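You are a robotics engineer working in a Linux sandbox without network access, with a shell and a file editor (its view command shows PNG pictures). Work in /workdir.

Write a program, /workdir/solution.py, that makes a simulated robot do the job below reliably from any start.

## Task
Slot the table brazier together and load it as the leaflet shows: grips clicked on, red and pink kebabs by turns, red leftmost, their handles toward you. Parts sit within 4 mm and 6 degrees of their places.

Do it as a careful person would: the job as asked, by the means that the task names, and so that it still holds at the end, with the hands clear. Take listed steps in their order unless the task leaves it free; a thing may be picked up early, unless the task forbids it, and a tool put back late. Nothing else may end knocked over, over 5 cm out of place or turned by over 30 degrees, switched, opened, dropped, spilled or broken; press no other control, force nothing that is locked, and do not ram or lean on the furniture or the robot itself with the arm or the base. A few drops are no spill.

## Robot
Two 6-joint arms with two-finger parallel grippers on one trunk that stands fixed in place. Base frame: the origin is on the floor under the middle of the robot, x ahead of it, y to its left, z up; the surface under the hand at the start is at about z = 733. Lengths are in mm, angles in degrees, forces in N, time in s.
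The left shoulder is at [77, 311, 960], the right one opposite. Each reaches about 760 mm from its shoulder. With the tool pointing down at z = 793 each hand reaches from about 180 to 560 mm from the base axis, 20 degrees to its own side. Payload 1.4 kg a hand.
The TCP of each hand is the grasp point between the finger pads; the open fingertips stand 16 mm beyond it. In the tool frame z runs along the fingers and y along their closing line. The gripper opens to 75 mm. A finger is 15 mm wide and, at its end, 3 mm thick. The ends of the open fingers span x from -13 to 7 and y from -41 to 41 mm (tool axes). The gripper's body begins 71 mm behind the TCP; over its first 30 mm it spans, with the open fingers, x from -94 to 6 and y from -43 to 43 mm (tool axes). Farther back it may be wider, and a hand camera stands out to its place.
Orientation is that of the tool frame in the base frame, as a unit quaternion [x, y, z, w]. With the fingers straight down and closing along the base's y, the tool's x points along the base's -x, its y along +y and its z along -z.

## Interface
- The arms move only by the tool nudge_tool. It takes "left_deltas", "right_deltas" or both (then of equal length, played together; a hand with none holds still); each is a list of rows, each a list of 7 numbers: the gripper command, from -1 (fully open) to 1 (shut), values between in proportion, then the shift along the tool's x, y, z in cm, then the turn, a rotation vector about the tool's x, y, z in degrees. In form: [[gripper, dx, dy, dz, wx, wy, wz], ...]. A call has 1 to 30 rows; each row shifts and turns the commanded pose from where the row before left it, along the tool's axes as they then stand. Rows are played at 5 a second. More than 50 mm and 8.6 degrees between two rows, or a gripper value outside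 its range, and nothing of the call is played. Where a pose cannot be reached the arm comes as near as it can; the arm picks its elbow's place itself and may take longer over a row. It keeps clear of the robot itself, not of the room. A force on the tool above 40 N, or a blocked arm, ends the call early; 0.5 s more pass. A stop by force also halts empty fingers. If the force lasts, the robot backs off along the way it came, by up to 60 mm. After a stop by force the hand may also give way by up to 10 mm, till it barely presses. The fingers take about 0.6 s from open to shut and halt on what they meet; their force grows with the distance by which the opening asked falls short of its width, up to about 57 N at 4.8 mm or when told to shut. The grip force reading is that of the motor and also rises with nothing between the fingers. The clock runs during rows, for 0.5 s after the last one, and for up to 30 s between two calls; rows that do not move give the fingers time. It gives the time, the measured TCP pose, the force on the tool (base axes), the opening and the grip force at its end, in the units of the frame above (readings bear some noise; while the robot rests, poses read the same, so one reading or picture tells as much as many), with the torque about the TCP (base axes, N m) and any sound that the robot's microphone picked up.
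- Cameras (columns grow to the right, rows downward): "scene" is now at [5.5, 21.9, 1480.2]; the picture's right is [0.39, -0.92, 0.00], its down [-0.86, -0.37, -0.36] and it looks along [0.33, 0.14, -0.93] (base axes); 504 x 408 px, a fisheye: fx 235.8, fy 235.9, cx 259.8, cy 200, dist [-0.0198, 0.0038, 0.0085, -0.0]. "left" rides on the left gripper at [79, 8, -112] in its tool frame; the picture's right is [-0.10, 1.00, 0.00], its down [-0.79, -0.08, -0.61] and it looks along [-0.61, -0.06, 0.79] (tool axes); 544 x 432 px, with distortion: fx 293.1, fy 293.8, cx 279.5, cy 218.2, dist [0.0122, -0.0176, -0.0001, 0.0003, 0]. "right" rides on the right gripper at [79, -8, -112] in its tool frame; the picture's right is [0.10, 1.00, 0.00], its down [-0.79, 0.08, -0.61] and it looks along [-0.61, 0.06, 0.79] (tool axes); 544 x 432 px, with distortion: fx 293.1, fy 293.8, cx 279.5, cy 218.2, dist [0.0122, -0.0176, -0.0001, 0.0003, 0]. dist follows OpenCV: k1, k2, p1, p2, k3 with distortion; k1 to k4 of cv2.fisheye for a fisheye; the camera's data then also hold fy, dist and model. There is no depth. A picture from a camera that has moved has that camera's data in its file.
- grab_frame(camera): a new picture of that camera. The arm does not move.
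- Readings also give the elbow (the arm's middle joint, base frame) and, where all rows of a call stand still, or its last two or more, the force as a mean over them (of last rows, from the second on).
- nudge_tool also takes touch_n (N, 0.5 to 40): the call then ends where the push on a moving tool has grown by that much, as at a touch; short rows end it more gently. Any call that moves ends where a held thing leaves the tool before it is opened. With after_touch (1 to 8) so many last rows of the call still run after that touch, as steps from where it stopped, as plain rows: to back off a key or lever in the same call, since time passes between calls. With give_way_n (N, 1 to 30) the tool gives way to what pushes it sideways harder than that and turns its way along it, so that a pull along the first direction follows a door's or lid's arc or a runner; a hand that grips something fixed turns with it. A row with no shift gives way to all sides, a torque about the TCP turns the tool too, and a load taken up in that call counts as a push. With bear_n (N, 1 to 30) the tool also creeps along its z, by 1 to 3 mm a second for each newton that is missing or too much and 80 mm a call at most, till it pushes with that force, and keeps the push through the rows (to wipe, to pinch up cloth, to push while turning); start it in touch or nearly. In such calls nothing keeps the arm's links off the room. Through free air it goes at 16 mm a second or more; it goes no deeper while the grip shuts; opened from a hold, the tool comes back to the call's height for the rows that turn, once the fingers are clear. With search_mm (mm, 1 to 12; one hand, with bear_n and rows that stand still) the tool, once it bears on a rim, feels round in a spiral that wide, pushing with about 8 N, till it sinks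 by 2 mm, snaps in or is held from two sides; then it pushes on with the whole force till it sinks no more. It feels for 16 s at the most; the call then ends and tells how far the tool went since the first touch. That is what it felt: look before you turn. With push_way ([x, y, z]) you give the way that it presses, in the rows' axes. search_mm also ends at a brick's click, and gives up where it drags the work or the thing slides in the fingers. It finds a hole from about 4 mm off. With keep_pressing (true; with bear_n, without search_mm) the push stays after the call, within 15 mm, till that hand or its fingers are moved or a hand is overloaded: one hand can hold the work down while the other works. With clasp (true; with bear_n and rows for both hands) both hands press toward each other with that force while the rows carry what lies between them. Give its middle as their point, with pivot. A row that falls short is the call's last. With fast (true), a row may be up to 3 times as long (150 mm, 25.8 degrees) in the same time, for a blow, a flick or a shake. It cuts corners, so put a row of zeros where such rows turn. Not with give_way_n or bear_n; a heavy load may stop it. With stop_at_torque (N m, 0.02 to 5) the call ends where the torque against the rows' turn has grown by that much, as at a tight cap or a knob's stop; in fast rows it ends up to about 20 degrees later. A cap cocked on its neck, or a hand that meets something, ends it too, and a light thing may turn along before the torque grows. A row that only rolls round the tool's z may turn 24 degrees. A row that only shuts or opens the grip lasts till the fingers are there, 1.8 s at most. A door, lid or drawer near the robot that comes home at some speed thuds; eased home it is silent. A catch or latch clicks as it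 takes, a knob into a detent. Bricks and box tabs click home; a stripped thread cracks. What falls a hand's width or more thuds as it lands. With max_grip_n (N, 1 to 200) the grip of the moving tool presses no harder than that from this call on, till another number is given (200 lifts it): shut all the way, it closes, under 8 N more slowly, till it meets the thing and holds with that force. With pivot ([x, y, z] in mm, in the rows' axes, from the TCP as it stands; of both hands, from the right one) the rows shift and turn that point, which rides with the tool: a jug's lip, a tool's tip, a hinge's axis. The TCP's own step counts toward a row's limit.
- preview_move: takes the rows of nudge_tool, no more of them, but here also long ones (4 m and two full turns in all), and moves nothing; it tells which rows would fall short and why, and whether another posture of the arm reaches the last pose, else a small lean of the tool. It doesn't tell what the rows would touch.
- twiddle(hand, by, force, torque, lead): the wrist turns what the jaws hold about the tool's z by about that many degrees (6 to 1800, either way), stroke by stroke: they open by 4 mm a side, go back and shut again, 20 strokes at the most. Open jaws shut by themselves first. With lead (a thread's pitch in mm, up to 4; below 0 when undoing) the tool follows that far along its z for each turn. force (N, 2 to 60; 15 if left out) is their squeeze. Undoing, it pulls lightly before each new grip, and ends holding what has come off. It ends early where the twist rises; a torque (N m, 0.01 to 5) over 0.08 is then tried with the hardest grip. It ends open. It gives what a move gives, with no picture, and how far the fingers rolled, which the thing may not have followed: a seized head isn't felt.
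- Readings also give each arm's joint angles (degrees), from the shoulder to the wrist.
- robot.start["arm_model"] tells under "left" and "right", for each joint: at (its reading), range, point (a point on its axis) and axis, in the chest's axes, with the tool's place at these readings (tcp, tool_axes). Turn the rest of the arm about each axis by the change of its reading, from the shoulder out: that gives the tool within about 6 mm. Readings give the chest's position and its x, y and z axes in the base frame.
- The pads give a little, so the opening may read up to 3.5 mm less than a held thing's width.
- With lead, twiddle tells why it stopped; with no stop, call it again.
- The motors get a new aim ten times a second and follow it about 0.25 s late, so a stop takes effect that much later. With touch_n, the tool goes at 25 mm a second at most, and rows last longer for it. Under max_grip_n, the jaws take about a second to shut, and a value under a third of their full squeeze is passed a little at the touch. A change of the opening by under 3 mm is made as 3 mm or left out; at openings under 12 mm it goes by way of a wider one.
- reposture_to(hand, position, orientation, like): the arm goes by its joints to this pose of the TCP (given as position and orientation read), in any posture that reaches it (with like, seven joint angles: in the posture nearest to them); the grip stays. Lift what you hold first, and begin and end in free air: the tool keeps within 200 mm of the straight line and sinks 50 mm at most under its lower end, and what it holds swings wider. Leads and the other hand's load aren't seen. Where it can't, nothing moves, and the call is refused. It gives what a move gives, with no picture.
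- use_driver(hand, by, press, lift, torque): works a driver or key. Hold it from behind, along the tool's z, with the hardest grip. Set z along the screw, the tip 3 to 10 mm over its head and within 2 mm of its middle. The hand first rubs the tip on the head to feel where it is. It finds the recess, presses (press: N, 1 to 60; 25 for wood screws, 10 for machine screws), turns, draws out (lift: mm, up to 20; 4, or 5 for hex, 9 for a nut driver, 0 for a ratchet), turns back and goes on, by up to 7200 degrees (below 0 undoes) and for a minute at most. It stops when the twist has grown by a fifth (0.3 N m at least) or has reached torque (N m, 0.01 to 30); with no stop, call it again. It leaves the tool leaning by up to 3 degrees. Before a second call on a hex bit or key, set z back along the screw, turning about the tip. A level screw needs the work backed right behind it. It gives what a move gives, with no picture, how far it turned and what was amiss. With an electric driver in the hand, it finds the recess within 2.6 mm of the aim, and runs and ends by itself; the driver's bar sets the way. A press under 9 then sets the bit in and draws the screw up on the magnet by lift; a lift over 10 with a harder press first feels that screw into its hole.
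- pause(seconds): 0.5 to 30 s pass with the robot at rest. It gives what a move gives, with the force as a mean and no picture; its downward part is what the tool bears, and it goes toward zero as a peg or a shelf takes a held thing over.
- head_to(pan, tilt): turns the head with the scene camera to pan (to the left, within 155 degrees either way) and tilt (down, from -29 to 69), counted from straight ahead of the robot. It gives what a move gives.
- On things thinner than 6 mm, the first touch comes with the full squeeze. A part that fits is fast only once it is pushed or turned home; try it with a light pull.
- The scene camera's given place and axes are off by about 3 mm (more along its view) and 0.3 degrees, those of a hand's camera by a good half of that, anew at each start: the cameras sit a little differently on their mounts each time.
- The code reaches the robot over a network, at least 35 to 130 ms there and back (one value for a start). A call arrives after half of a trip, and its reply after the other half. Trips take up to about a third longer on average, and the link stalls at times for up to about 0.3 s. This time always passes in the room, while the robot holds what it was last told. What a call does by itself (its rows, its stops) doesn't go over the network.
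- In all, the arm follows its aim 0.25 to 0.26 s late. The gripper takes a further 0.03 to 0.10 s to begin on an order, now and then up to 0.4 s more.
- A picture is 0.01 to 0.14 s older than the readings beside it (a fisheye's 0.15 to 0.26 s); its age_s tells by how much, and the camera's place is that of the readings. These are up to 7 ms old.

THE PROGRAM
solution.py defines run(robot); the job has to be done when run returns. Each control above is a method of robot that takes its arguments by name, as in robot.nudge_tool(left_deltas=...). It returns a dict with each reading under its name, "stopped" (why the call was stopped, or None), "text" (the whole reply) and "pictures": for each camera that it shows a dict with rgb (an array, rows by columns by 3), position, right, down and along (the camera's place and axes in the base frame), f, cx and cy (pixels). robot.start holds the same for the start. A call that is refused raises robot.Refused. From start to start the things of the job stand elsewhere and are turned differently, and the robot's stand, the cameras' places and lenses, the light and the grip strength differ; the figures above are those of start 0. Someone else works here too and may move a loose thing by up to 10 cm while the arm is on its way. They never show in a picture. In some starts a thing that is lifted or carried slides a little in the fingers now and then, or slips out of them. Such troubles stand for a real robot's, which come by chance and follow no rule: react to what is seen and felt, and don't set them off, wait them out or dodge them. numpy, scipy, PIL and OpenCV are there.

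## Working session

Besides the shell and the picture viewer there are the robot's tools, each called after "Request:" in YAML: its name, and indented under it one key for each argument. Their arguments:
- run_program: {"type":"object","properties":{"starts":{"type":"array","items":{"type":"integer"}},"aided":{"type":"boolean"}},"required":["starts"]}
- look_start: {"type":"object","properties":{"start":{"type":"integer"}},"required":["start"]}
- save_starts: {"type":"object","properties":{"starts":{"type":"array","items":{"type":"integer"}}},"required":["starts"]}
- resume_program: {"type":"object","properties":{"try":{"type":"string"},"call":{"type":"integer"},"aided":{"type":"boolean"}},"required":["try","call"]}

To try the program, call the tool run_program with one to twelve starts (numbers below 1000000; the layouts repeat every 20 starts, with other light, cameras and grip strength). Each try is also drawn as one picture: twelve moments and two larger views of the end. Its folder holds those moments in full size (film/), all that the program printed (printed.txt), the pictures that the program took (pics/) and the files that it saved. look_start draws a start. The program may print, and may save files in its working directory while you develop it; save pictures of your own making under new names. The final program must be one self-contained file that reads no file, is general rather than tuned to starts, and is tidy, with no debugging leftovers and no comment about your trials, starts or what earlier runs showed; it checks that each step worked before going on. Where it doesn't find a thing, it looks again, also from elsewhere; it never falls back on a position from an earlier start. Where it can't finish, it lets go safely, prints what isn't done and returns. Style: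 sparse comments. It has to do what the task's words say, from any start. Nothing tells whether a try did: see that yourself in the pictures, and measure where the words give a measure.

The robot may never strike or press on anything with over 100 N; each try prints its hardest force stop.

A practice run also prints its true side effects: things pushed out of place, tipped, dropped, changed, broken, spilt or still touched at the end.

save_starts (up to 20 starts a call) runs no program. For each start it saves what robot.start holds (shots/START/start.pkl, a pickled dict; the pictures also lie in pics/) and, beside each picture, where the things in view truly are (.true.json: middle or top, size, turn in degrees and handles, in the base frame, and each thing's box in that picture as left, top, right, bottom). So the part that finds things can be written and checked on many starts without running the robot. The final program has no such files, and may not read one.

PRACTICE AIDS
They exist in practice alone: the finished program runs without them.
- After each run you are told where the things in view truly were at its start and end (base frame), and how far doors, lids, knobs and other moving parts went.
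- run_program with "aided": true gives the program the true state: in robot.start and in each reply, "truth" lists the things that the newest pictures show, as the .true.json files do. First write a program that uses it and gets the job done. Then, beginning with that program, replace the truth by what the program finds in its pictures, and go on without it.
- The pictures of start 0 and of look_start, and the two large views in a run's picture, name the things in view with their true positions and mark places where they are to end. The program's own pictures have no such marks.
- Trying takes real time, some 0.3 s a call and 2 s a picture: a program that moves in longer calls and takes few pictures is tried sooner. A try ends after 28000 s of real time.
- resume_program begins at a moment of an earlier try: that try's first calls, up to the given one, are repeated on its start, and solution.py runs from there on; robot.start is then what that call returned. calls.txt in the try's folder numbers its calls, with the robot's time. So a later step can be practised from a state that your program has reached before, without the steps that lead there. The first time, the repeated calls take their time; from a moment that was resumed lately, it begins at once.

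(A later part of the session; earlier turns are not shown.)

View /workdir/runs/111_start502/film.png

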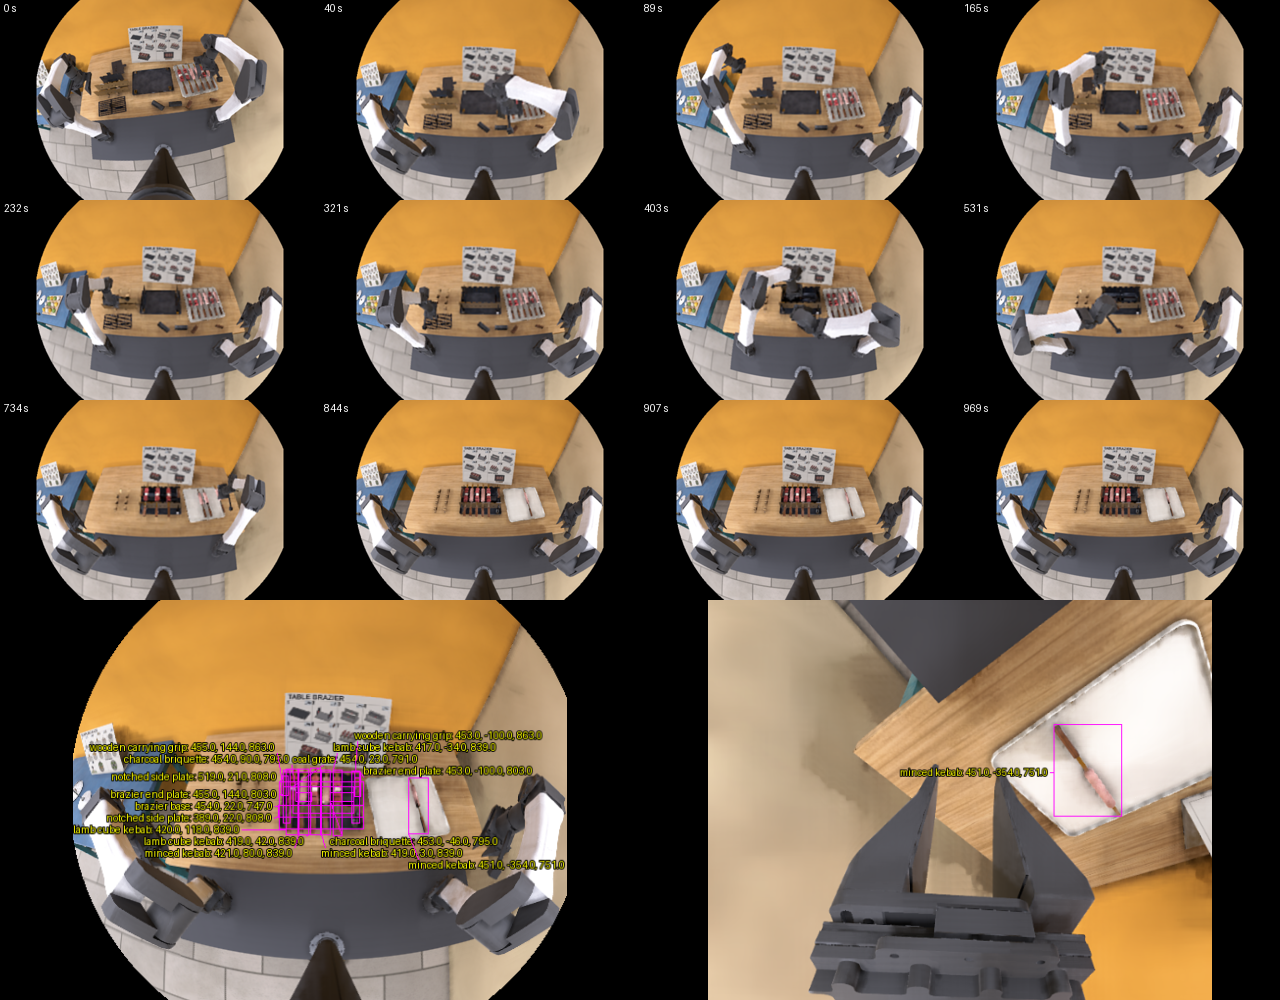

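```bash
cd /workdir && wc -l runs/111_start502/calls.txt && tail -150 runs/111_start502/calls.txt | cut -c1-220
```

```text
560 runs/111_start502/calls.txt
411 740.9 s grab_frame
412 746.9 s nudge_tool
413 748.6 s nudge_tool
414 748.7 s grab_frame
415 749.2 s grab_frame
416 750.6 s nudge_tool
417 752.4 s nudge_tool
418 753.6 s nudge_tool
419 754.8 s nudge_tool
420 756.8 s nudge_tool
421 756.8 s grab_frame
422 763.0 s nudge_tool
423 763.8 s nudge_tool
424 767.9 s nudge_tool
425 767.9 s grab_frame
426 769.4 s nudge_tool
427 770.5 s nudge_tool
428 771.6 s nudge_tool
429 773.2 s pause
430 774.1 s nudge_tool
431 776.1 s nudge_tool
432 776.1 s grab_frame
433 781.7 s nudge_tool
434 781.8 s grab_frame
435 786.3 s nudge_tool
436 788.1 s nudge_tool
437 788.2 s grab_frame
438 788.6 s grab_frame
439 790.1 s nudge_tool
440 791.9 s nudge_tool
441 793.0 s nudge_tool
442 794.4 s nudge_tool
443 796.4 s nudge_tool
444 796.5 s grab_frame
445 801.2 s nudge_tool
446 802.0 s nudge_tool
447 805.8 s nudge_tool
448 805.8 s grab_frame
449 807.0 s nudge_tool
450 808.2 s nudge_tool
451 809.4 s nudge_tool
452 811.1 s nudge_tool
453 812.8 s pause
454 814.1 s nudge_tool
455 815.0 s nudge_tool
456 816.0 s nudge_tool
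457 817.3 s nudge_tool
458 819.5 s nudge_tool
459 822.9 s nudge_tool
460 824.0 s head_to
461 824.1 s grab_frame
462 825.5 s nudge_tool
463 828.7 s nudge_tool
464 828.8 s grab_frame
465 830.1 s nudge_tool
466 831.2 s nudge_tool
467 832.4 s nudge_tool
468 834.2 s nudge_tool
469 835.2 s nudge_tool
470 836.2 s nudge_tool
471 837.4 s nudge_tool
472 839.8 s nudge_tool
473 843.0 s nudge_tool
474 844.1 s head_to
475 844.2 s grab_frame
476 845.8 s nudge_tool
477 849.0 s nudge_tool
478 849.1 s grab_frame
479 850.5 s nudge_tool
480 851.6 s nudge_tool
481 852.6 s nudge_tool
482 853.8 s nudge_tool
483 855.8 s nudge_tool
484 856.8 s nudge_tool
485 857.8 s nudge_tool
486 859.0 s nudge_tool
487 861.1 s nudge_tool
488 864.4 s nudge_tool
489 865.5 s head_to
490 865.6 s grab_frame
491 867.2 s nudge_tool
492 870.4 s nudge_tool
493 870.5 s grab_frame
494 871.8 s nudge_tool
495 872.7 s nudge_tool
496 873.9 s nudge_tool
497 875.1 s nudge_tool
498 877.1 s nudge_tool
499 878.1 s nudge_tool
500 879.1 s nudge_tool
501 880.3 s nudge_tool
502 882.5 s nudge_tool
503 885.6 s nudge_tool
504 886.7 s head_to
505 886.7 s grab_frame
506 888.3 s nudge_tool
507 891.4 s nudge_tool
508 891.4 s grab_frame
509 892.7 s nudge_tool
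510 893.9 s nudge_tool
511 895.1 s nudge_tool
512 897.0 s nudge_tool
513 898.0 s nudge_tool
514 899.0 s nudge_tool
515 900.2 s nudge_tool
516 902.6 s nudge_tool
517 905.7 s nudge_tool
518 906.8 s head_to
519 906.9 s grab_frame
520 908.5 s nudge_tool
521 911.5 s nudge_tool
522 911.6 s grab_frame
523 912.9 s nudge_tool
524 914.1 s nudge_tool
525 915.2 s nudge_tool
526 917.2 s nudge_tool
527 918.2 s nudge_tool
528 919.2 s nudge_tool
529 920.4 s nudge_tool
530 922.8 s nudge_tool
531 925.9 s nudge_tool
532 927.0 s head_to
533 927.1 s grab_frame
534 928.8 s nudge_tool
535 931.8 s nudge_tool
536 931.9 s grab_frame
537 933.8 s nudge_tool
538 935.0 s nudge_tool
539 936.2 s nudge_tool
540 938.1 s nudge_tool
541 939.1 s nudge_tool
542 940.1 s nudge_tool
543 941.3 s nudge_tool
544 943.5 s nudge_tool
545 946.8 s nudge_tool
546 947.8 s head_to
547 947.9 s grab_frame
548 949.9 s nudge_tool
549 953.1 s nudge_tool
550 953.2 s grab_frame
551 954.5 s nudge_tool
552 955.7 s nudge_tool
553 956.9 s nudge_tool
554 958.8 s nudge_tool
555 959.8 s nudge_tool
556 960.8 s nudge_tool
557 962.0 s nudge_tool
558 964.2 s nudge_tool
559 966.2 s nudge_tool
560 969.3 s nudge_tool
```

```bash
cd /workdir && ls src && grep -n "missed\|def .*kebab\|def .*skewer" solution.py
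```

```text
__pycache__
a_geometry.py
b_shapes.py
c_belief.py
d_vision.py
e_search.py
f_motion.py
g_looking.py
h_grasps.py
i_handling.py
j_job.py
355:def kebab_shape(meat, roll=np.eye(4)):
2102:        self.grasp, self.placed, self.missed = {}, {}, []
2201:        self.missed.append((hand, name, g.pose))
2221:            raise Setback(f"missed {name}")
2222:        self.missed.pop()
2284:            raise Setback(f"missed {name}")
2654:        gaps = [gap(pose, choices.pose) for side, thing, pose in self.missed if (side, thing) == (hand, name)]
```

```bash
cd /workdir && sed -n 2085,2420p solution.py
```

```text
    return found.seen <= 5


def shows(found):
    return found.ok and not hidden(found)


def lengthwise(name, sigma):
    """The doubt about how far a skewer reaches; none for other things."""
    return [sigma * ("kebab" in name), 0, 0, 0, 0, 0]


class Handler(Finder):
    """Picks things up, passes them from hand to hand and puts them down."""

    def __init__(self, robot):
        super().__init__(robot)
        self.grasp, self.placed, self.missed = {}, {}, []

    def slack(self, name):
        hand = self.belief.things[name].parent
        if hand not in HANDS:
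            return super().slack(name)
        rock = 0.3 if self.grasp[hand].style == "flat" and "plate" in name else 1.5
        return [4, 0.5, 4, rock, 8, rock], self.belief.pose(hand)

    def grips(self, hand, g, leeway):
        squeezes = not g.soft or self.reply[hand + "_gripper_force"] > 0.8
        return squeezes and self.belief.opening[hand] > max(g.width - leeway, 1)

    def play(self, hand, commands, **options):
        """Also notices when a part has slipped out of the fingers."""
        B, stopped = self.belief, super().play(hand, commands, **options)
        if stopped and B.held(hand):
            self.take(self.robot.pause(seconds=1.5))
        for holder, name in [(holder, name) for holder in HANDS for name in B.held(holder) if name != "base"]:
            if not self.grips(holder, self.grasp[holder], 8):
                self.give_up_on(name)
                self.relax(holder)
                raise Setback(f"{name} has slipped out of the fingers")
        return stopped

    def follow(self, hand, path, *args, **options):
        """The robot may take a soft grip for an empty one and stop; while the thing is still felt, the move goes on."""
        soft = any(self.grasp[holder].soft for holder in HANDS if self.belief.held(holder))
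        for _ in range(20):
            legs = np.linspace([self.aim[hand], *path[:-1]], path, 30)
            stopped = super().follow(hand, path, *args, **options)
            if not (soft and stopped and "left the tool" in stopped):
                break
            path = path[norm(legs - self.aim[hand]).min(0).argmin():]
        return stopped

    def observe(self, camera, focus=(), extra=3):
        """A hand that holds a skewer by the meat looks along it, so its picture doesn't tell how far it reaches."""
        B, fits = self.belief, super().observe(camera, focus, extra)
        for name in B.held(camera):
            g = self.grasp[camera]
            if "kebab" in name and g.style == "edge":
                pinched = shift(*g.held[:3, 3])
                B.loosen(name, lengthwise(name, 20))
                B.constrain(name, camera, inv(g.held) @ pinched, [4, 99, 99, 99, 99, 99], pinched)
        return fits

    def confirm(self, name, *cameras):
        """Makes sure by the first camera that shows it well that the thing is where it is believed to be."""
        if not any(shows(self.observe(camera, [name])[name]) for camera in cameras):
            raise Lost(name)

    def find_in_hand(self, name, view, least=0.5):
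        """Finds a held thing that may have slid or swung round between the fingers. Returns whether it did."""
        B, trials = self.belief, [(least, self.belief)]
        tool, shots = B.pose(B.things[name].parent), [SimpleNamespace(view=view, joints=B.joints)]
        for angle, drop in [*itertools.product(span(75, 15), [0]), *itertools.product(span(15, 15), [18, 36])]:
            trial = copy.deepcopy(B)
            trial.things[name].local = shift(*-drop * tool[2, :3] * (1, 0, 1)) @ turn("y", angle) @ B.things[name].local
            trial.loosen(name, [8, 1, 8, 3, 12, 3], tool)
            trials.append((recall(trial, shots, name) - abs(angle) / 700, trial))
        return adopt_best(B, trials) > least

    def close_on(self, hand, name, g):
        B = self.belief
        width = self.jaws(hand, 0, g.force)
        if g.soft and self.grips(hand, g, 6):
            # Fingers that keep up a force sink into the thing, so they are halted where they come to rest.
            self.take(self.robot.pause(seconds=1))
            width = self.jaws(hand, B.opening[hand] - 0.15, g.force)
        if not self.grips(hand, g, 6) or width > g.width + (13 if g.style == "skew" else 4):
            self.jaws(hand, g.opening, g.force)
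            return False
        B.attach(name, hand)
        self.grasp[hand] = g
        if g.style == "skew":
            B.put(name, KINDS[name], inv(g.held), [0.01] * 6, hand)
            B.loosen(name, [3, 0.5, 2.5, 3, 4, 1], B.pose(hand))
        else:
            B.things[name].local = B.things[name].local @ g.pose @ inv(g.held)
            B.loosen(name, [0.7, 4, 0.7, 4, 1, 4], B.pose(hand))
            B.constrain(name, hand, np.eye(4), [99, 0.3, 99, 3 if g.style == "edge" else 0.4, 99, 0.6], g.held)
        return True

    def let_go(self, hand, name, parent=None, resting=True):
        self.belief.attach(name, parent)
        if resting:
            self.relax(hand)
        self.jaws(hand, self.grasp[hand].opening, self.grasp[hand].force)
        self.trim[hand] = np.zeros(6)

    def seize(self, hand, name, g):
        """Looks at the thing from above, goes down and shuts the fingers on it."""
        B = self.belief

        def over(height, depth=-g.run):
            return shift(z=height) @ B.pose(name) @ g.pose @ shift(z=depth)

        high = max(headroom(B, name, B.pose(name), over(0)), 20)
        self.missed.append((hand, name, g.pose))
        self.park(OTHER[hand])
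        self.jaws(hand, g.opening)
        for _ in range(3):
            self.go(hand, over(high))
            found = self.observe(hand, [name])[name]
            if hidden(found):
                found = self.observe("scene", [name])[name]
            if not (found.ok or hidden(found)):
                raise Lost(name)
            if gap(B.pose(hand), over(high))[0] < 8:
                break
        self.settle(hand, over(high), 2)
        self.glide(hand, over(0), 70)
        if gap(B.pose(hand), over(0))[0] < 7:
            self.settle(hand, over(0), 1.5)
            self.glide(hand, over(0, g.push), 40, contact=True)
        if gap(B.pose(hand), over(0, 0))[0] > 6 + g.push or not self.close_on(hand, name, g):
            self.glide(hand, over(max((B.pose(hand) - over(0))[2, 3], 0)))
            self.glide(hand, over(high))
            raise Setback(f"missed {name}")
        self.missed.pop()

    def pick(self, hand, name, g):
        B = self.belief
        self.seize(hand, name, g)
        T, self.origin[name] = B.pose(hand), B.pose(name)
        self.fallen.pop(name, None)
        if self.glide(hand, shift(z=max(headroom(B, name, B.pose(name), T), g.lift)) @ T, 50):
            raise Setback(f"{name} did not come along")
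        self.confirm(name, hand, "scene")
        if KINDS[name] in ON_EDGE:
            settle_blade(B, [SimpleNamespace(view=self.view, joints=B.joints)], name, 0.1)

    def meeting(self, giver, name, choices, costs):
        """A pose in the air at which the other hand can take the thing, and its grasp there; or None."""
        B, taker = self.belief, OTHER[giver]
        local = B.relative(name, giver)[0]
        costs = taking_costs(giver, self.grasp[giver], local, choices, costs)
        usable = [k for k in np.argsort(costs)[:24] if np.isfinite(costs[k])]
        joints = self.rng.uniform((-70, 0, 0, -20, -70, -110), (10, 0, 0, 100, 70, 110), (1500, 6))
        tools = forward(giver, joints * (SIDE[giver], 1, 1, 1, 1, 1))
        tools[:, :3, 3] = self.rng.uniform((320, -90, 920), (470, 130, 1030), (len(tools), 3))
        spare = B.solve(giver, tools @ shift(z=-40))[1]
        spare = np.minimum(spare, B.solve(giver, tools)[1])
        tools, spare = tools[spare > 8], spare[spare > 8]
        taking = tools[:, None] @ local @ choices.pose[usable]
        theirs = np.minimum(B.solve(taker, taking)[1], B.solve(taker, taking @ shift(z=-55))[1])
        spare = np.minimum(spare[:, None], theirs)
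        cost = np.where(spare > 8, 40 / spare, np.inf) + costs[usable]
        cost += 1.5 * (tools[:, None, 2, 2] + taking[..., 2, 2])
        before = dict(B.joints)
        try:
            for i, k in zip(*np.unravel_index(np.argsort(cost, None)[:80], cost.shape)):
                g = choices[usable[k]]
                B.joints[giver] = B.solve(giver, tools[i])[0]
                both = np.array([taking[i, k], taking[i, k] @ shift(z=-55)])
                if (np.isfinite(cost[i, k]) and clearance(B, giver, tools[i], ignore=[taker]) > 25
                        and clearance(B, taker, both, g.opening, [name, giver]).min() > 25
                        and clearance(B, taker, both, g.opening, [name]).min() > 6):
                    return tools[i], g
        finally:
            B.joints.update(before)
        return None

    def hand_over(self, giver, name, T, g):
        B, taker = self.belief, OTHER[giver]

        def before(distance):
            return B.pose(name) @ g.pose @ shift(z=-distance)

        self.park(taker)
        self.go(giver, T)
        self.confirm(name, giver, "scene")
        self.jaws(taker, g.opening)
        self.go(taker, before(55))
        self.confirm(name, taker, giver)
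        self.glide(taker, before(42), 60, within=2)
        self.observe(taker, [name])
        self.settle(taker, before(42), 2)
        self.glide(taker, before(0), 50, contact=True)
        if not self.close_on(taker, name, g):
            self.glide(taker, B.pose(taker) @ shift(z=-55))
            raise Setback(f"missed {name}")
        self.follow(taker, [B.joints[taker]], contact=True)
        self.relax(giver)
        self.jaws(giver, self.grasp[giver].opening)
        self.glide(giver, B.pose(giver) @ shift(z=-40))
        self.park(giver)
        self.confirm(name, taker, "scene")

    def press(self, hand):
        """Pushes straight down, harder and harder, till a snap has been heard."""
        for force in (6, 12, 18, 24, 29, 33):
            if "snap" in self.heard or self.bear(hand, force):
                break
        if self.belief.pressing[hand]:
            self.bear(hand, 0.0)
        return "snap" in self.heard

    def bear(self, hand, force):
        self.belief.pressing[hand] = force
        return self.follow(hand, [self.aim[hand]], contact=True)

    def lower(self, hand, name, T):
        """Sets the held thing down at T, outside the brazier."""
        B = self.belief

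        def over(height):
            return shift(z=height) @ T @ inv(B.relative(name, hand)[0])

        self.park(OTHER[hand])
        self.go(hand, over(50))
        self.observe(hand, [name])
        self.glide(hand, over(10), 60, within=2)
        self.glide(hand, over(-1), 40, contact=True)
        if (B.pose(name) - T)[2, 3] > 4:
            raise Setback(f"{name} does not reach the table")
        self.let_go(hand, name)
        enter(B, name, B.things[name].kind, settled(B.shape(name), T), 3)
        self.glide(hand, shift(z=60) @ B.pose(hand))
        self.confirm(name, hand, "scene")

    def misfit(self, name, place):
        return to_vector(inv(place.pose) @ self.belief.relative(name, place.on)[0])

    def slide_along(self, hand, name, place, within):
        """Shifts the held part on its seat, the ways that this leaves it free, till it lies as it should."""
        B = self.belief
        for _ in range(3):
            excess = self.misfit(name, place)[:3] * np.equal(place.stage.play[:3], FREE)
            if norm(excess) > within:
                back = shift(*-0.8 * B.pose(name)[:3, :3] @ excess)
                self.glide(hand, back @ B.true_tool(hand, self.aim[hand]), 30, contact=True)

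    def compare(self, name, other, cameras):
        """Measures where the held thing is against another, in pictures from several sides."""
        views, fits = [], []
        for camera in cameras:
            found = self.observe(camera, [name, other])
            part = found[name]
            if views and camera in HANDS and part.seen > 20 and part.quality < 0.66:
                if self.find_in_hand(name, self.view, max(part.quality, 0.5)):
                    part.moved = part.ok = True
                if not part.ok:
                    raise Lost(name)
            # Whatever seems to have moved has to agree with the earlier pictures as well.
            for view in views * (part.moved or found[other].moved):
                fit(self.belief, view, [name])
                fit(self.belief, view, [other])
                self.explain(view)
            fits.append(part)
            views.append(self.view)
        if not any(map(shows, fits)):
            raise Lost(name)

    def put(self, hand, name, place):
        """Lowers the held thing into its place and lets go."""
        B, helper, stage = self.belief, OTHER[hand], place.stage
        focus = [name, place.on]

        def over(height, aside=(0, 0)):
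            seat = B.pose(place.on) @ place.pose @ shift(*aside) @ place.slant
            return shift(z=height) @ seat @ inv(B.relative(name, hand)[0])

        def dips(aside):
            self.glide(hand, over(stage.entry + 4, aside), 40, within=0.6)
            self.glide(hand, over(stage.entry - stage.dip, aside), 25, contact=True)
            return self.misfit(name, place)[2] < stage.entry - 0.6 * stage.dip

        self.park(helper)
        self.go(hand, over(stage.rise))
        if place.on != "base":
            B.loosen(place.on, [0.2, 0.2, 0.2, 0.7, 0.1, 0.1])
        support = self.observe(hand, focus)[place.on]
        if support.seen > 8 and not support.ok:
            self.confirm("base", "scene")
        self.settle(hand, over(stage.rise), 3)
        B.loosen(name, [1, 0.2, 1, 0.2, 1, 0.2], B.pose(hand))
        mouth = carry(B.pose(place.on) @ place.pose, [(B.shape(name).middle[0], 0, stage.entry)])
        H = B.relative(name, place.on)[1]
        posted = any(self.aim_camera(helper, mouth, focus, H, (190, far), margin)
                     for far, margin in ((320, 45), (380, 45), (380, 34)))
        cameras, trim = [hand, helper if posted else "scene"], self.trim[hand]
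        if stage.kind == "side_plate":
            # The hand's own camera sees it only from its edge, and would not show how it has slid.
            self.compare(name, place.on, cameras)
        for _ in range(3):
            self.trim[hand] = trim
            self.glide(hand, over(stage.entry + 8), 60, within=2)
            self.compare(name, place.on, cameras)
            self.heard = ""
            if not stage.dip:
                self.settle(hand, over(stage.entry + 8), 0.8)
            elif not any(map(dips, stage.hops)):
                continue
            if place.on != "base":
                # The support rocks in its sockets; the part takes it along to where it stands upright.
                B.put(place.on, KINDS[place.on], self.placed[place.on].pose, [0.5] * 6, "base")
            halt = max(stage.halt, stage.rails - lowest(hand, over(0)[None], np.array([40.0]))[0])
            if stage.halt:
                self.glide(hand, over(halt), 40)
                self.observe(hand, [name])
                self.settle(hand, over(halt), 0.8)
            for height in stage.steps:
                self.glide(hand, over(height), 40, contact=True)
                if self.misfit(name, place)[2] > height + 7:
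                    break
            if stage.kind == "end_plate":
                # It would go down beside its sockets just as well.
                self.observe(hand, focus)
            if "kebab" in name:
                self.slide_along(hand, name, place, 1.5)
            _, beside, short = self.misfit(name, place)[:3] - place.slant[:3, 3]
            home = short < stage.safe and abs(beside) < stage.play[1] + 4
            if "snap" in self.heard or home and (not stage.snap or self.press(hand)):
                break
        else:
            self.glide(hand, over(stage.rise))
            raise Setback(f"{name} does not go in")
```

```bash
cd /workdir && cat src/f_motion.py
```

```text
from e_search import *  # DEV


# ---------------------------------------------------------------- motion

class Setback(Exception):
    """A step did not work out; the job looks again and retries."""


class Lost(Setback):
    """A thing is not where it was believed to be."""

    def __init__(self, name):
        super().__init__(f"lost sight of {name}")
        self.name = name


PARKED = dict(left=np.linspace((56, -25, 28, 80, 0, 0), (41, 20, -12, 75, 0, 0), 6),
              right=np.linspace((-42, -25, 28, 80, 0, 0), (-27, 20, -12, 75, 0, 0), 6))
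JOINT_FRICTION = np.array([0.03, 0.24, 0.08, 0.22, 0.24, 0.26])
JOINT_GIVE = np.array([0.17, 0.17, 0.17, 4.0, 4.0, 4.0])


def inside(shape, points, reach=60.0):
    """Distance of points from a shape, both in its frame; exact only below `reach`."""
    flat = points.reshape(-1, 3).astype(np.float32)
    out = np.full(len(flat), reach, np.float32)
    near = np.flatnonzero(((flat > shape.corners.min(0) - reach) & (flat < shape.corners.max(0) + reach)).all(1))
    if len(near):
        planes, ends, flat = shape.planes.astype(np.float32), np.cumsum(shape.counts), flat[near].T
        heights = [(planes[a:b, :3] @ flat + planes[a:b, 3:]).max(0) for a, b in zip(ends - shape.counts, ends)]
        out[near] = np.minimum(np.min(heights, 0), reach)
    return out.reshape(points.shape[:-1])


def distance_to(belief, names, points, reach=60.0):
    flat = points.reshape(-1, 3).astype(np.float32)
    low, high, out = flat.min(0), flat.max(0), np.full(len(flat), reach, np.float32)
    for name in names:
        T, s = belief.pose(name), belief.shape(name)
        middle = carry(T, [s.middle])[0]
        if norm(middle - np.clip(middle, low, high)) < s.radius + reach:
            T = inv(T).astype(np.float32)
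            out = np.minimum(out, inside(s, flat @ T[:3, :3].T + T[:3, 3], reach))
    return out.reshape(points.shape[:-1])


def body_room(points):
    """Distance of points from the robot's trunk, deck and shoulders, less the margin that the arms keep."""
    x, y, z = np.moveaxis(points, -1, 0)
    deck = np.max([x - DECK[0] - 15, np.abs(y) - DECK[1] - 12, z - DECK[2] + 8], 0)
    return np.min([np.hypot(x + 10, y) - 90, deck, np.maximum(np.hypot(x - 75, np.abs(y) - 300) - 54, z - 1000)], 0)


def clearance(belief, hand, tools, opening=None, ignore=(), loads=None, reach=40.0, sink=0.0):
    """Least distance of the hand, its arm and what it holds from everything else, for each tool pose."""
    if loads is None:
        loads = {name: belief.relative(name, hand)[0] for name in belief.held(hand)}
    shape = hand_shape(hand, round(belief.opening[hand] if opening is None else opening))
    skin = np.vstack([shape.skin] + [carry(T, belief.shape(name).skin) for name, T in loads.items()])
    points = carry(tools, skin)
    names = [n for n in list(belief.things) + [OTHER[hand]] if n not in ignore and n not in loads]
    sparse, own, (right, left) = points[..., ::5, :], arm_spheres(hand, tools), belief.fence
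    as_read = carry(forward(hand, belief.solve(hand, tools)[0]), np.vstack([shape.corners, skin[::7]]))
    gaps = [distance_to(belief, names, points, reach), points[..., 2] - belief.floor + sink * (skin[:, 2] > -20),
            body_room(as_read), body_room(own[..., 6:, :]) - ARM_RADII[6:] + 10,
            sparse[..., 1] - right, left - sparse[..., 1], own[..., 1] - ARM_RADII - right,
            distance_to(belief, names, own, reach + 55) - ARM_RADII, own[..., 2] - ARM_RADII - TABLE,
            norm(sparse[..., None, :] - own[..., None, :2, :]).min(-1) - 35]
    if reach < 20:
        theirs = np.vstack([carry(belief.pose(name), belief.shape(name).skin) for name in names])
        theirs = theirs[norm(theirs[:, None] - tools[..., :3, 3].reshape(-1, 3)[::7]).min(1) < 200]
        gaps += [inside(shape, carry(inv(tools), theirs), reach)] * (len(theirs) > 0)
    if OTHER[hand] not in ignore:
        other = arm_spheres(OTHER[hand], belief.pose(OTHER[hand]))
        gaps += [(norm(sparse[..., None, :] - other) - ARM_RADII).min(-1),
                 (norm(own[..., None, :] - other) - ARM_RADII - ARM_RADII[:, None]).min(-1)]
    return np.min([g.min(-1) for g in gaps], 0)


def effort(hand, a, b):
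    """Roughly the seconds that a move between two sets of joint angles takes."""
    A, B = forward(hand, a), forward(hand, b)
    return np.maximum(norm(A[..., :3, 3] - B[..., :3, 3]) / 200, norm(a - b) / 45)


def plan_path(belief, hand, goal, margin=22.0):
    """Motor angles from here to the goal by a lazy roadmap search, or None."""
    start = belief.joints[hand]
    ends = belief.true_tool(hand, np.array([start, goal]))
    room = clearance(belief, hand, ends)

    def free(joints):
        tools = belief.true_tool(hand, joints)
        away = norm(tools[:, None, :3, 3] - ends[:, :3, 3])
        needed = np.minimum(margin, (room - 2.5 + 0.12 * away).min(1))
        return clearance(belief, hand, tools, reach=margin + 5) >= needed

    def joined(a, b):
        path = np.linspace(a, b, int(effort(hand, a, b) * 12) + 3)[1:-1]
        return free(path[::3]).all() and free(path).all()

    if joined(start, goal):
        return [goal]
    rng = np.random.default_rng(1)
    for count in (60, 250):
        share = np.r_[np.zeros(4), np.ones(4), np.clip(rng.uniform(-0.2, 1.2, count), 0, 1)]
        offsets = np.c_[rng.normal(-20, 50, count), rng.normal(0, 50, count), rng.uniform(0, 220, count)]
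        offsets = np.vstack([np.outer([30, 60, 100, 150] * 2, UP), offsets])
        tilts = np.vstack([np.zeros((8, 6)), np.c_[np.zeros((count, 3)), rng.normal(0, count / 15 + 8, (count, 3))]])
        tools = shift(*offsets.T) @ belief.true_tool(hand, start + share[:, None] * (goal - start)) @ from_vector(tilts)
        nodes, spare = belief.solve(hand, tools)
        nodes = nodes[spare > 2]
        nodes = np.vstack([start, goal, nodes[free(nodes)] if len(nodes) else nodes])
        cost = effort(hand, nodes[:, None], nodes[None]) + 0.3
        cost[0, 1] = cost[1, 0] = np.inf
        checked = set()
        while len(checked) < 150:
            length, before = dijkstra(np.where(np.isfinite(cost), cost, 0), indices=1, return_predecessors=True)
            if not np.isfinite(length[0]):
                break
            route = [0]
            while route[-1] != 1:
                route.append(before[route[-1]])
            for i, j in zip(route, route[1:]):
                if (i, j) not in checked:
                    checked.add((i, j))
                    if not joined(nodes[i], nodes[j]):
                        cost[i, j] = cost[j, i] = np.inf
                        break
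            else:
                return list(nodes[route[1:]])
    return None


class Rig:
    """The robot's arms and cameras, tied to the belief."""

    def __init__(self, robot):
        self.robot, self.belief, self.heard = robot, Belief(), ""
        self.tool, self.lens, self.aim, self.command, self.drag, self.trim, self.asked = ({} for _ in range(7))
        self.take(robot.start)
        for camera, picture in robot.start["pictures"].items():
            self.mount(camera, picture)
        for hand in HANDS:
            self.aim[hand] = self.command[hand] = self.belief.joints[hand]
            self.drag[hand], self.trim[hand], self.asked[hand] = np.zeros(6), np.zeros(6), 75.0

    def take(self, reply):
        self.reply = reply
        self.heard += str(reply.get("heard") or "")
        for hand in HANDS:
            T = shift(*reply[hand + "_position"])
            T[:3, :3] = Rotation.from_quat(reply[hand + "_orientation"]).as_matrix()
            self.tool[hand] = T
            self.belief.read(hand, T, reply[hand + "_grip_width"])
        return reply

    def mount(self, camera, picture):
        C = frame(picture["right"], picture["down"], picture["along"], picture["position"])
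        C[:3, :3] = Rotation.from_matrix(C[:3, :3]).as_matrix()
        if camera in HANDS:
            C = inv(self.tool[camera]) @ C
            if norm(C[:3, 3] - CAMERA_PLACE[camera]) < 4:
                C[:3, 3] = CAMERA_PLACE[camera]
        self.belief.mounts[camera], self.lens[camera] = C, View(camera, picture)

    def picture(self, camera):
        picture = self.robot.grab_frame(camera=camera)["pictures"][camera]
        if camera not in HANDS:
            self.mount(camera, picture)
        return View(camera, picture)

    def play(self, hand, commands, **options):
        """Sends the steps between commanded motor angles as rows. Returns why the move was stopped, or None."""
        far, angle = gap(forward(hand, commands[:-1]), forward(hand, commands[1:]))
        counts = np.maximum(far / 47, angle / 8).astype(int) + 1
        pieces = [np.linspace(a, b, n, False) for a, b, n in zip(commands, commands[1:], counts)]
        poses = forward(hand, np.vstack(pieces + [commands[-1]]))
        steps = to_vector(inv(poses[:-1]) @ poses[1:]) * (0.1, 0.1, 0.1, 1, 1, 1)
        rows = np.c_[np.full(len(steps), 1 - self.asked[hand] / 37.5), steps].tolist()
        for k in range(0, len(rows), 30):
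            try:
                reply = self.take(self.robot.nudge_tool(**{hand + "_deltas": rows[k:k + 30]}, **options))
                stopped = reply["stopped"] or "out of reach" * ("out of reach" in reply["text"])
            except self.robot.Refused:
                stopped = "refused"
            if stopped:
                self.take_over(hand)
                return stopped
        return None

    def take_over(self, hand):
        """Goes on from where the robot itself has left the hand."""
        self.aim[hand], self.trim[hand] = self.belief.joints[hand], np.zeros(6)
        self.command[hand] = self.aim[hand] + self.lead(hand, self.aim[hand]) + self.drag[hand]

    def lead(self, hand, joints):
        """What the command needs beyond the motor angles to bear the load."""
        return self.trim[hand] - JOINT_GIVE * self.belief.torques(hand, joints, links=False)

    def follow(self, hand, path, speed=220.0, contact=False, **options):
        """Moves through motor angles, leading each joint by its friction. In contact the lag is kept."""
        knots = [self.aim[hand]] + list(path)
        dense = np.vstack([np.linspace(a, b, 30)[k > 0:] for k, (a, b) in enumerate(zip(knots, knots[1:]))])
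        tools = forward(hand, dense)
        far, angle = gap(tools[:-1], tools[1:])
        rows = np.r_[0, np.cumsum(np.maximum(far / (speed / 5), angle / min(7.0, speed / 15)) + 1e-6)]
        steps = np.ones(int(rows[-1]) + 1)
        if len(steps) > 2:
            steps = np.r_[0.5, steps, 0.4]
        marks = np.r_[0, np.cumsum(steps), steps.sum()] * rows[-1] / steps.sum()
        joints = np.column_stack([np.interp(marks, rows, column) for column in dense.T])
        drags = [self.drag[hand]]
        for step in np.diff(joints, axis=0):
            drags.append(np.clip(drags[-1] + 4 * step, -JOINT_FRICTION, JOINT_FRICTION))
        commands = joints + drags + self.lead(hand, joints)
        commands[0] = self.command[hand]
        commands[1:] = np.clip(commands[1:], *LIMITS)
        self.aim[hand], self.drag[hand], self.command[hand] = joints[-1], drags[-1], commands[-1]
        stopped = self.play(hand, commands, **options)
        if not contact and not stopped:
            miss = 0.75 * (self.aim[hand] - self.belief.joints[hand])
            self.aim[hand] = self.aim[hand] - miss
            if self.belief.held(hand):
                self.trim[hand] = self.trim[hand] + miss
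            else:
                self.command[hand] = self.command[hand] - miss
        return stopped

    def relax(self, hand):
        """Ends all pushing and bearing, so that the hand stays put when it lets go."""
        self.aim[hand], self.trim[hand], self.drag[hand] = self.belief.joints[hand], np.zeros(6), np.zeros(6)
        self.play(hand, np.linspace(self.command[hand], self.aim[hand], 4))
        self.command[hand] = self.aim[hand]

    def lag(self, hand):
        """How far the tool stands from where it was sent."""
        return self.tool[hand][:3, 3] - forward(hand, self.aim[hand])[:3, 3]

    def settle(self, hand, T, within=1.2, tries=3):
        """Takes out what the soft joints leave between the tool and T."""
        for _ in range(tries):
            A = self.belief.pose(hand)
            if max(norm((A - T)[:3, 3] * (1, 1, 0.5)), 2 * gap(A, T)[1]) < within:
                break
            if self.follow(hand, [self.belief.solve(hand, T)[0]], 60):
                raise Setback("the hand met something")

    def travel(self, hand, goal, margin=22.0):
        """Free move around everything, to motor angles."""
        if norm(goal - self.belief.joints[hand]) < 0.3:
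            return
        path = plan_path(self.belief, hand, goal, margin)
        if path is None:
            raise Setback("no way there")
        if self.follow(hand, path, 150 if self.belief.held(hand) else 220):
            raise Setback("the move was stopped")
        if gap(self.tool[hand], forward(hand, goal))[0] > 20:
            raise Setback("the arm fell short")

    def go(self, hand, T, margin=22.0):
        goal, spare = self.belief.solve(hand, T)
        if spare < 0:
            raise Setback("out of reach")
        self.travel(hand, goal, margin)

    def parking(self, hand):
        """Motor angles out of the way; farther from the shoulder if what the hand holds needs the room."""
        room = clearance(self.belief, hand, self.belief.true_tool(hand, PARKED[hand]), ignore=[OTHER[hand]])
        return PARKED[hand][np.argmax(np.minimum(room, 30)) if self.belief.held(hand) else 0]

    def park(self, hand):
        """Takes the hand out of the way. The other one goes first if it hems this one in."""
        goal = self.parking(hand)
        if norm(goal - self.belief.joints[hand]) > 4:
            if plan_path(self.belief, hand, goal) is None:
                self.travel(OTHER[hand], self.parking(OTHER[hand]))
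            self.travel(hand, goal)

    def glide(self, hand, T, speed=80.0, within=None, **options):
        """Straight move. Returns why it was stopped, or None."""
        A = self.belief.true_tool(hand, self.aim[hand])
        step = to_vector(inv(A) @ T)
        shares = np.linspace(0, 1, int(norm(step[:3]) / 15 + norm(step[3:]) / 6) + 2)[1:]
        path, spare = self.belief.solve(hand, A @ from_vector(shares[:, None] * step))
        if spare.min() < -1.5:
            raise Setback("out of reach")
        stopped = self.follow(hand, path, speed, **options)
        if within and not stopped:
            self.settle(hand, T, within)
        return stopped

    def jaws(self, hand, opening, force=200):
        self.asked[hand] = float(np.clip(opening, 0, 75))
        self.play(hand, np.zeros((2, 6)), max_grip_n=force)
        return self.belief.opening[hand]
```

```bash
cd /workdir && cat src/h_grasps.py; ls runs/111_start502/pics | tail -40; cat dev/go.sh; ls dev
```

```text
from g_looking import *  # DEV


# ---------------------------------------------------------------- grasps

X_AXIS, Y_AXIS = np.eye(3)[:2]
GRASP = np.dtype([("pose", float, (4, 4)), ("held", float, (4, 4)), ("style", "U5"), ("soft", bool)] + [
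    (field, float) for field in ("cost", "give", "run", "push", "lift", "width", "opening", "force")])
TIP_GAP = 1.5


def span(limit, step):
    return np.arange(-limit, limit + 1, step)


def grasp(pose, held, style, cost, width, opening, give=0.0, run=12.0, push=0.0, lift=40.0, force=200, soft=False):
    """The tool comes along its z for `run`, to `pose` on the thing and `push` beyond, where the fingers close from
    `opening`. Once lifted, it is at `held`."""
    return tuple(map(locals().get, GRASP.names))


def pinches(points, closing, leans, bite, width, opening, cost=0.0, style="flat", at=np.eye(4), **more):
    """Tool poses on a thing. The fingertips reach `bite` past a point, or up to `give` less where the table is in
    the way, and lean from the thing's upright about the closing line."""
    rows = []
    for (k, point), y, lean in itertools.product(enumerate(points), (closing, -closing), leans):
        T = at @ frame(np.cross(UP, y), y, -UP, point) @ turn("y", lean) @ shift(z=bite - 16)
        rows.append(grasp(T, T, style, cost + 0.5 * (k > 0), width, opening, **more))
    return rows


def ledge_pinches():
    """Pinches on the ledge of a fallen end plate. Taken askew, the plate turns square to the pads as it lifts."""
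    rows = []
    for face, sign, skew, lean in itertools.product((1, -1), (1, -1), span(35, 5), span(45, 15)):
        y, z = sign * UP, -face * Y_AXIS
        square = frame(np.cross(y, z), y, z, (0, face * 9.5, LEDGE - 2))
        T = square @ turn("x", skew) @ turn("y", lean)
        width = 4 * np.cos(skew * DEG) + 12.5 * abs(np.sin(skew * DEG))
        opening = 2 * round(max(width + 9, 19) / 2)
        tips = np.array(list(itertools.product((-5.5, 6.5), (-opening / 2 - 3, opening / 2 + 3), (16,))))
        depth = ((face * carry(T, tips)[:, 1]).min() - 2) / -(face * T[1, 2])
        push = (opening - width) / 2 * abs(np.tan(skew * DEG)) + 2
        held = square @ turn("y", lean) @ shift(z=-10 - abs(skew) / 10)
        cost = 2 + (skew / 18) ** 2 + (lean / 40) ** 2
        rows.append(grasp(T @ shift(z=depth), held, "skew", cost, 4, opening, push=push, lift=75))
    return rows


def rims(*places):
    return [shift(x, 0, z) @ turn("y", angle) for x, z, angle in places]


FEET = rims((0, 0, 180), (60, 0, 180), (-60, 0, 180))
END_RIMS = rims((90, 15, 90), (-90, 15, -90), (0, TAB_TOP, 0), (46, 95, 0), (-46, 95, 0), (79, 95, 0), (-79, 95, 0))
TEETH = rims(*[(x, 75, 0) for x in span(76, 38)])


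def rim_pinches(places):
    """Pinches on the raised rims of a fallen plate, askew like those on a ledge."""
    rows = []
    for rim, skew in itertools.product(places, (22, 29, 36, 43, -22, -29, -36, -43)):
        for square, *_ in pinches([(0, 0, 0)], Y_AXIS, span(40, 20), 14, 3, 20, at=rim):
            T = square @ shift(z=9) @ turn("x", skew) @ shift(z=-9)
            cost = 2.5 + (skew / 20) ** 2 + (skew / 40) ** 20 + abs(rim[0, 3]) / 60
            rows.append(grasp(T, square, "skew", cost, 3, 20, run=28, lift=110))
    return rows


FOOT_PINCHES = [row for rim in FEET for row in pinches([(0, 0, 0)], Y_AXIS, span(40, 20), 24, 3, 24, 1, at=rim)]
GRASPS = dict(
    base=pinches([(x, y, 14) for x in (0, 60, -60) for y in (101, -101)], Y_AXIS, span(20, 10), 3, 3, 22)
    + pinches([(x, 0, 14) for x in (148.5, -148.5)], X_AXIS, span(20, 10), 3, 3, 22),
    end_plate=pinches([(0, 0, 84), (0, 0, 96), (35, 0, 72), (-35, 0, 72)], Y_AXIS, span(50, 10), 8, 3, 24)
    + pinches([(0, 0, 110)], X_AXIS, span(40, 10), 8, 30, 46, 1.5, "edge")
    + FOOT_PINCHES + ledge_pinches() + rim_pinches(FEET + END_RIMS),
    side_plate=[row for z, cost in ((42, 0), (55, 0.8)) for row in pinches(
        [(0, 0, z), (38, 0, z), (-38, 0, z)], Y_AXIS, span(54, 9), 10, 3, 22, cost)]
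    + FOOT_PINCHES + rim_pinches(FEET + TEETH),
    grate=pinches([(0, 0, 19)], X_AXIS, span(32, 8), 11, 5.5, 28, lift=90),
    briquette=[row for opening, cost in ((60, 0), (48, 0.8)) for row in pinches(
        [(0, 0, 0), (22, 0, 0), (-22, 0, 0)], Y_AXIS, span(60, 10), 11, 36, opening, cost, "edge", give=7, force=20)]
    + [row for roll, width in ((0, 36), (30, 31), (-30, 31)) for row in pinches(
        [(x, 0, 0) for x in (0, 15, -15, 30, -30)], Y_AXIS, span(40, 20), 1, width, width + 10, 3, "edge",
        turn("x", roll), force=20)],
    grip=pinches([(0, 0, 16)], Y_AXIS, span(40, 10), 11, 13, 30, give=4)
    + [row for at in turn("x", [90, -90]) for row in
       pinches([(0, 0, 0)], X_AXIS, span(30, 10), 6, 60, 75, 0, "ends", shift(z=10) @ at, give=5)
       + pinches([(0, 0, 0)], Y_AXIS, span(15, 15), 6, 26, 42, 0, "width", shift(z=13) @ at, give=5)]
    + pinches([(0, 0, 0)], X_AXIS, span(40, 10), 8, 60, 75, 2, "ends", shift(z=6) @ turn("x", 180)),
    red_kebab=pinches([(-112, 0, 0), (-125, 0, 0)], Y_AXIS, span(48, 8), 11, 16.5, 32, give=4, force=22)
    + [row for bite, cost in ((9, 4), (1, 5)) for row in pinches(
        [(-20, 0, 0), (-41, 0, 0)], Y_AXIS, span(48, 12), bite, 28, 40, cost, "edge", force=6)],
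    # Mince dents under any grip that could hold the skewer level by its handle. It rolls square to the pads.
    pink_kebab=[(turn("x", roll) @ pose, *rest) for roll, bite, far, cost in (
        (0, 11, -41, 0), (0, 6, -41, 1.2), (10, 6, -41, 2), (-10, 6, -41, 2), (0, 1, -5, 5))
        for pose, *rest in pinches([(-20, 0, 0), (far, 0, 0)], Y_AXIS, span(48, 8), bite, 23, 32, cost, "edge",
                                   give=max(bite - 5, 0), force=3.5, soft=True)])


@functools.lru_cache
def sound_grasps(kind):
    def sound(g):
        hand, own = hand_shape("left", g.opening), carry(inv(g.pose @ shift(z=g.push)), SHAPES[kind].skin)
        body = inside(hand, own[own[:, 2] < -67]).min(initial=9)
        return body > 1 and inside(SHAPES[kind], carry(g.pose, hand.skin)).min() > 0.2

    choices = np.array(GRASPS[kind], GRASP).view(np.recarray)
    return choices[list(map(sound, choices))]


def grasps(kind):
    """The grasps in which the open hand keeps clear of the thing itself."""
    return sound_grasps(kind).copy()


def lowest(hand, tools, openings):
    """Height over the table of the open hand's lowest corner."""
    out = np.zeros(len(tools))
    for size in set(openings):
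        out[openings == size] = carry(tools[openings == size], hand_shape(hand, size).corners)[..., 2].min(-1)
    return out - TABLE


def grasps_at(hand, kind, T):
    """The grasps on a thing at T that its support leaves room for."""
    choices = grasps(kind)
    tools = T @ choices.pose
    height = carry(T, SHAPES[kind].corners)[:, 2].min() - TABLE
    support = height * (height > 2) * (choices.give > 0)
    back = np.maximum(support + TIP_GAP - lowest(hand, tools, choices.opening), 0) / np.maximum(-tools[:, 2, 2], 1e-3)
    choices.cost[(choices.style == "skew") & (T[2, 2] > 0.9)] = np.inf
    choices.cost += np.where((back <= choices.give) & (tools[:, 2, 2] < -0.3), 0.2 * back, np.inf)
    retreat = shift(z=-np.minimum(back, choices.give))
    choices.pose, choices.held = choices.pose @ retreat, choices.held @ retreat
    return choices


def grounded(shape, T):
    return shift(z=TABLE - carry(T, shape.corners)[..., 2].min(-1)) @ T


def settled(shape, T):
    """The pose that a thing left nearly upright on the table rocks into."""
    return grounded(shape, shift(*T[:3, 3]) @ turn("z", heading(T)) if T[2, 2] > 0.9 else T)


def headroom(belief, name, T, tools):
    """The lift that brings the fingertips clear of the thing's top."""
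    return carry(T, belief.shape(name).corners)[:, 2].max() - carry(tools, [(0, 0, 16)])[..., 0, 2] + 15


def tilt(tools):
    return np.arccos(np.clip(-tools[..., 2, 2], -1, 1)) / DEG


def awkwardness(belief, hand, tools, lifted, least=2.5):
    """Cost of working with the tool in these poses; infinite out of reach."""
    spare = np.minimum(belief.solve(hand, tools)[1], belief.solve(hand, lifted)[1])
    clear = body_room(carry(tools, [(86, 0, -119)]))[..., 0] > 9
    return np.where(clear & (spare > least), (tilt(tools) / 40) ** 2 + 8 / np.maximum(spare, 1), np.inf)


def rate(belief, hand, name, T, choices, rise=0.0, least=2.5, tightest=2.0):
    """Cost of each grasp while the thing is at T; infinite where it cannot be done."""
    tools = T @ choices.pose
    lifted = shift(z=np.maximum(headroom(belief, name, T, tools), np.maximum(choices.lift, rise))) @ tools
    cost = awkwardness(belief, hand, tools @ shift(z=choices.push), lifted @ shift(z=choices.push), least)
    possible = np.isfinite(cost + choices.cost) & (lowest(hand, tools, choices.opening) > 0)
    cost[~possible] = np.inf
    ignore = [name, OTHER[hand]] + ["tray"] * ("kebab" in name)
    for size in set(choices.opening[possible]):
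        k = np.flatnonzero((choices.opening == size) & possible)
        poses = np.array([tools[k], lifted[k], tools[k] @ shift(z=-choices.run[k])])
        room = clearance(belief, hand, poses, size, ignore, {}, 12, 12).min(0)
        cost[k] += np.where(room > tightest, 0.2 * (12 - room), np.inf)
    return cost


def straddles(belief, names, tools, openings):
    """Whether a rim of one of the named things would come between the fingertips."""
    tips = np.column_stack(grid((-5.5, 6.5), np.linspace(-0.55, 0.55, 25), 16))
    tips = np.einsum("nij,npj->npi", tools[:, :3, :3], tips * (1 + np.outer(openings - 1, Y_AXIS))[:, None])
    return distance_to(belief, names, tips + tools[:, None, :3, 3] + 2 * UP, 5).min(1) < 0


def burden(belief, name, others):
    """Cost for other things that lie in the way of lifting this one."""
    lifted = carry(shift(z=np.arange(8, 60, 2.5)) @ belief.pose(name), belief.shape(name).skin)
    return min((distance_to(belief, set(others) - {name}, lifted, 5) < 0).sum() / 4, 20)


def taking_costs(giver, hold, local, choices, costs):
    """Adds to the costs of the other hand's grasps for nearness to a hand that holds the thing at `local`."""
    costs = np.array(costs)
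    for size in set(choices.opening[np.isfinite(costs)]):
        k = np.flatnonzero((choices.opening == size) & np.isfinite(costs))
        tools = local @ choices.pose[k] @ shift(z=[[0], [-25], [-50]])
        points = carry(tools, hand_shape(OTHER[giver], size).skin)
        apart = np.min([inside(hand_shape(giver, w), points).min((0, 2)) for w in (hold.width, hold.opening)], 0)
        costs[k] += np.where(apart > 7.5, 30 / np.maximum(apart, 1), np.inf)
    return costs
477_right.json
477_right.png
479_right.json
479_right.png
482_right.json
482_right.png
483_left.json
483_left.png
489_left.json
489_left.png
493_right.json
493_right.png
507_scene.json
507_scene.png
510_right.json
510_right.png
521_scene.json
521_scene.png
524_right.json
524_right.png
536_scene.json
536_scene.png
539_right.json
539_right.png
551_scene.json
551_scene.png
554_right.json
554_right.png
565_scene.json
565_scene.png
568_right.json
568_right.png
579_scene.json
579_scene.png
582_right.json
582_right.png
593_scene.json
593_scene.png
596_right.json
596_right.png
#!/bin/bash
# usage: go.sh [run ck [steps]]  -> writes the dev driver as solution.py
cd /workdir; cp dev/driver.py solution.py
if [ -n "$2" ]; then sed -i "s/^RESUME=None/RESUME=('$(basename runs/$1*)',$2)/" solution.py; fi
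if [ -n "$3" ]; then sed -i "s/^STEPS=999/STEPS=$3/" solution.py; fi
grep -E "^(RESUME|STEPS)" solution.py
if [ -n "$DROPS" ]; then sed -i "s/^DROPS={}/DROPS=dict($DROPS)/" solution.py; grep ^DROPS solution.py; fi

if [ -n "$TOPPLE" ]; then sed -i "s/^TOPPLE={}/TOPPLE=dict($TOPPLE)/" solution.py; grep ^TOPPLE solution.py; fi
if [ -n "$OFFSET" ]; then sed -i "s/^OFFSET={}/OFFSET=dict($OFFSET)/" solution.py; grep ^OFFSET solution.py; fi
if [ -n "$UNTIL" ]; then sed -i "s/^UNTIL=99/UNTIL=$UNTIL/" solution.py; grep ^UNTIL solution.py; fi
__pycache__
bench.py
bfail.py
build.py
calls.py
col.py
draw.py
driver.py
driver_far.py
driver_resume.py
e.py
ed.py
ends.py
exp_plate1.py
f.sh
falls.py
fing.py
go.sh
hook.py
kt.py
lg.py
lib0.py
lock.py
m20.sh
measure.py
mock.py
mont.py
plan2d.py
probe_close.py
probe_close2.py
probe_follow.py
reach.py
rec.py
rect.py
refine.py
reg.py
resid.py
room.py
scenes.py
servo.py
sfm.py
sfm2.py
sfm3.py
sfm4.py
sfm5.py
sfm6.py
show.py
sino.py
t1.py
t10.py
t100.py
t101.py
t102.py
t103.py
t104.py
t11.py
t110.py
t111.py
t112.py
t113.py
t114.py
t115.py
t116.py
t117.py
t118.py
t119.py
t12.py
t120.py
t13.py
t14.py
t15.py
t16.py
t17.py
t18.py
t19.py
t2.py
t20.py
t21.py
t22.py
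t23.py
t24.py
t25.py
t26.py
t27.py
t28.py
t29.py
t3.py
t30.py
t31.py
t32.py
t33.py
t34.py
t35.py
t36.py
t37.py
t38.py
t39.py
t4.py
t40.py
t41.py
t42.py
t43.py
t44.py
t45.py
t46.py
t47.py
t48.py
t49.py
t5.py
t50.py
t51.py
t52.py
t53.py
t54.py
t55.py
t56.py
t57.py
t58.py
t59.py
t6.py
t60.py
t61.py
t62.py
t63.py
t64.py
t65.py
t66.py
t67.py
t68.py
t69.py
t7.py
t70.py
t71.py
t72.py
t73.py
t74.py
t8.py
t80.py
t81.py
t82.py
t83.py
t84.py
t85.py
t86.py
t86b.py
t87.py
t87b.py
t88.py
t89.py
t9.py
t90.py
t91.py
t92.py
t93.py
t94.py
t95.py
t96.py
t97.py
t98.py
t99.py
top.py
v1.py
x1.py
x_kebab.py
zoom.py
```

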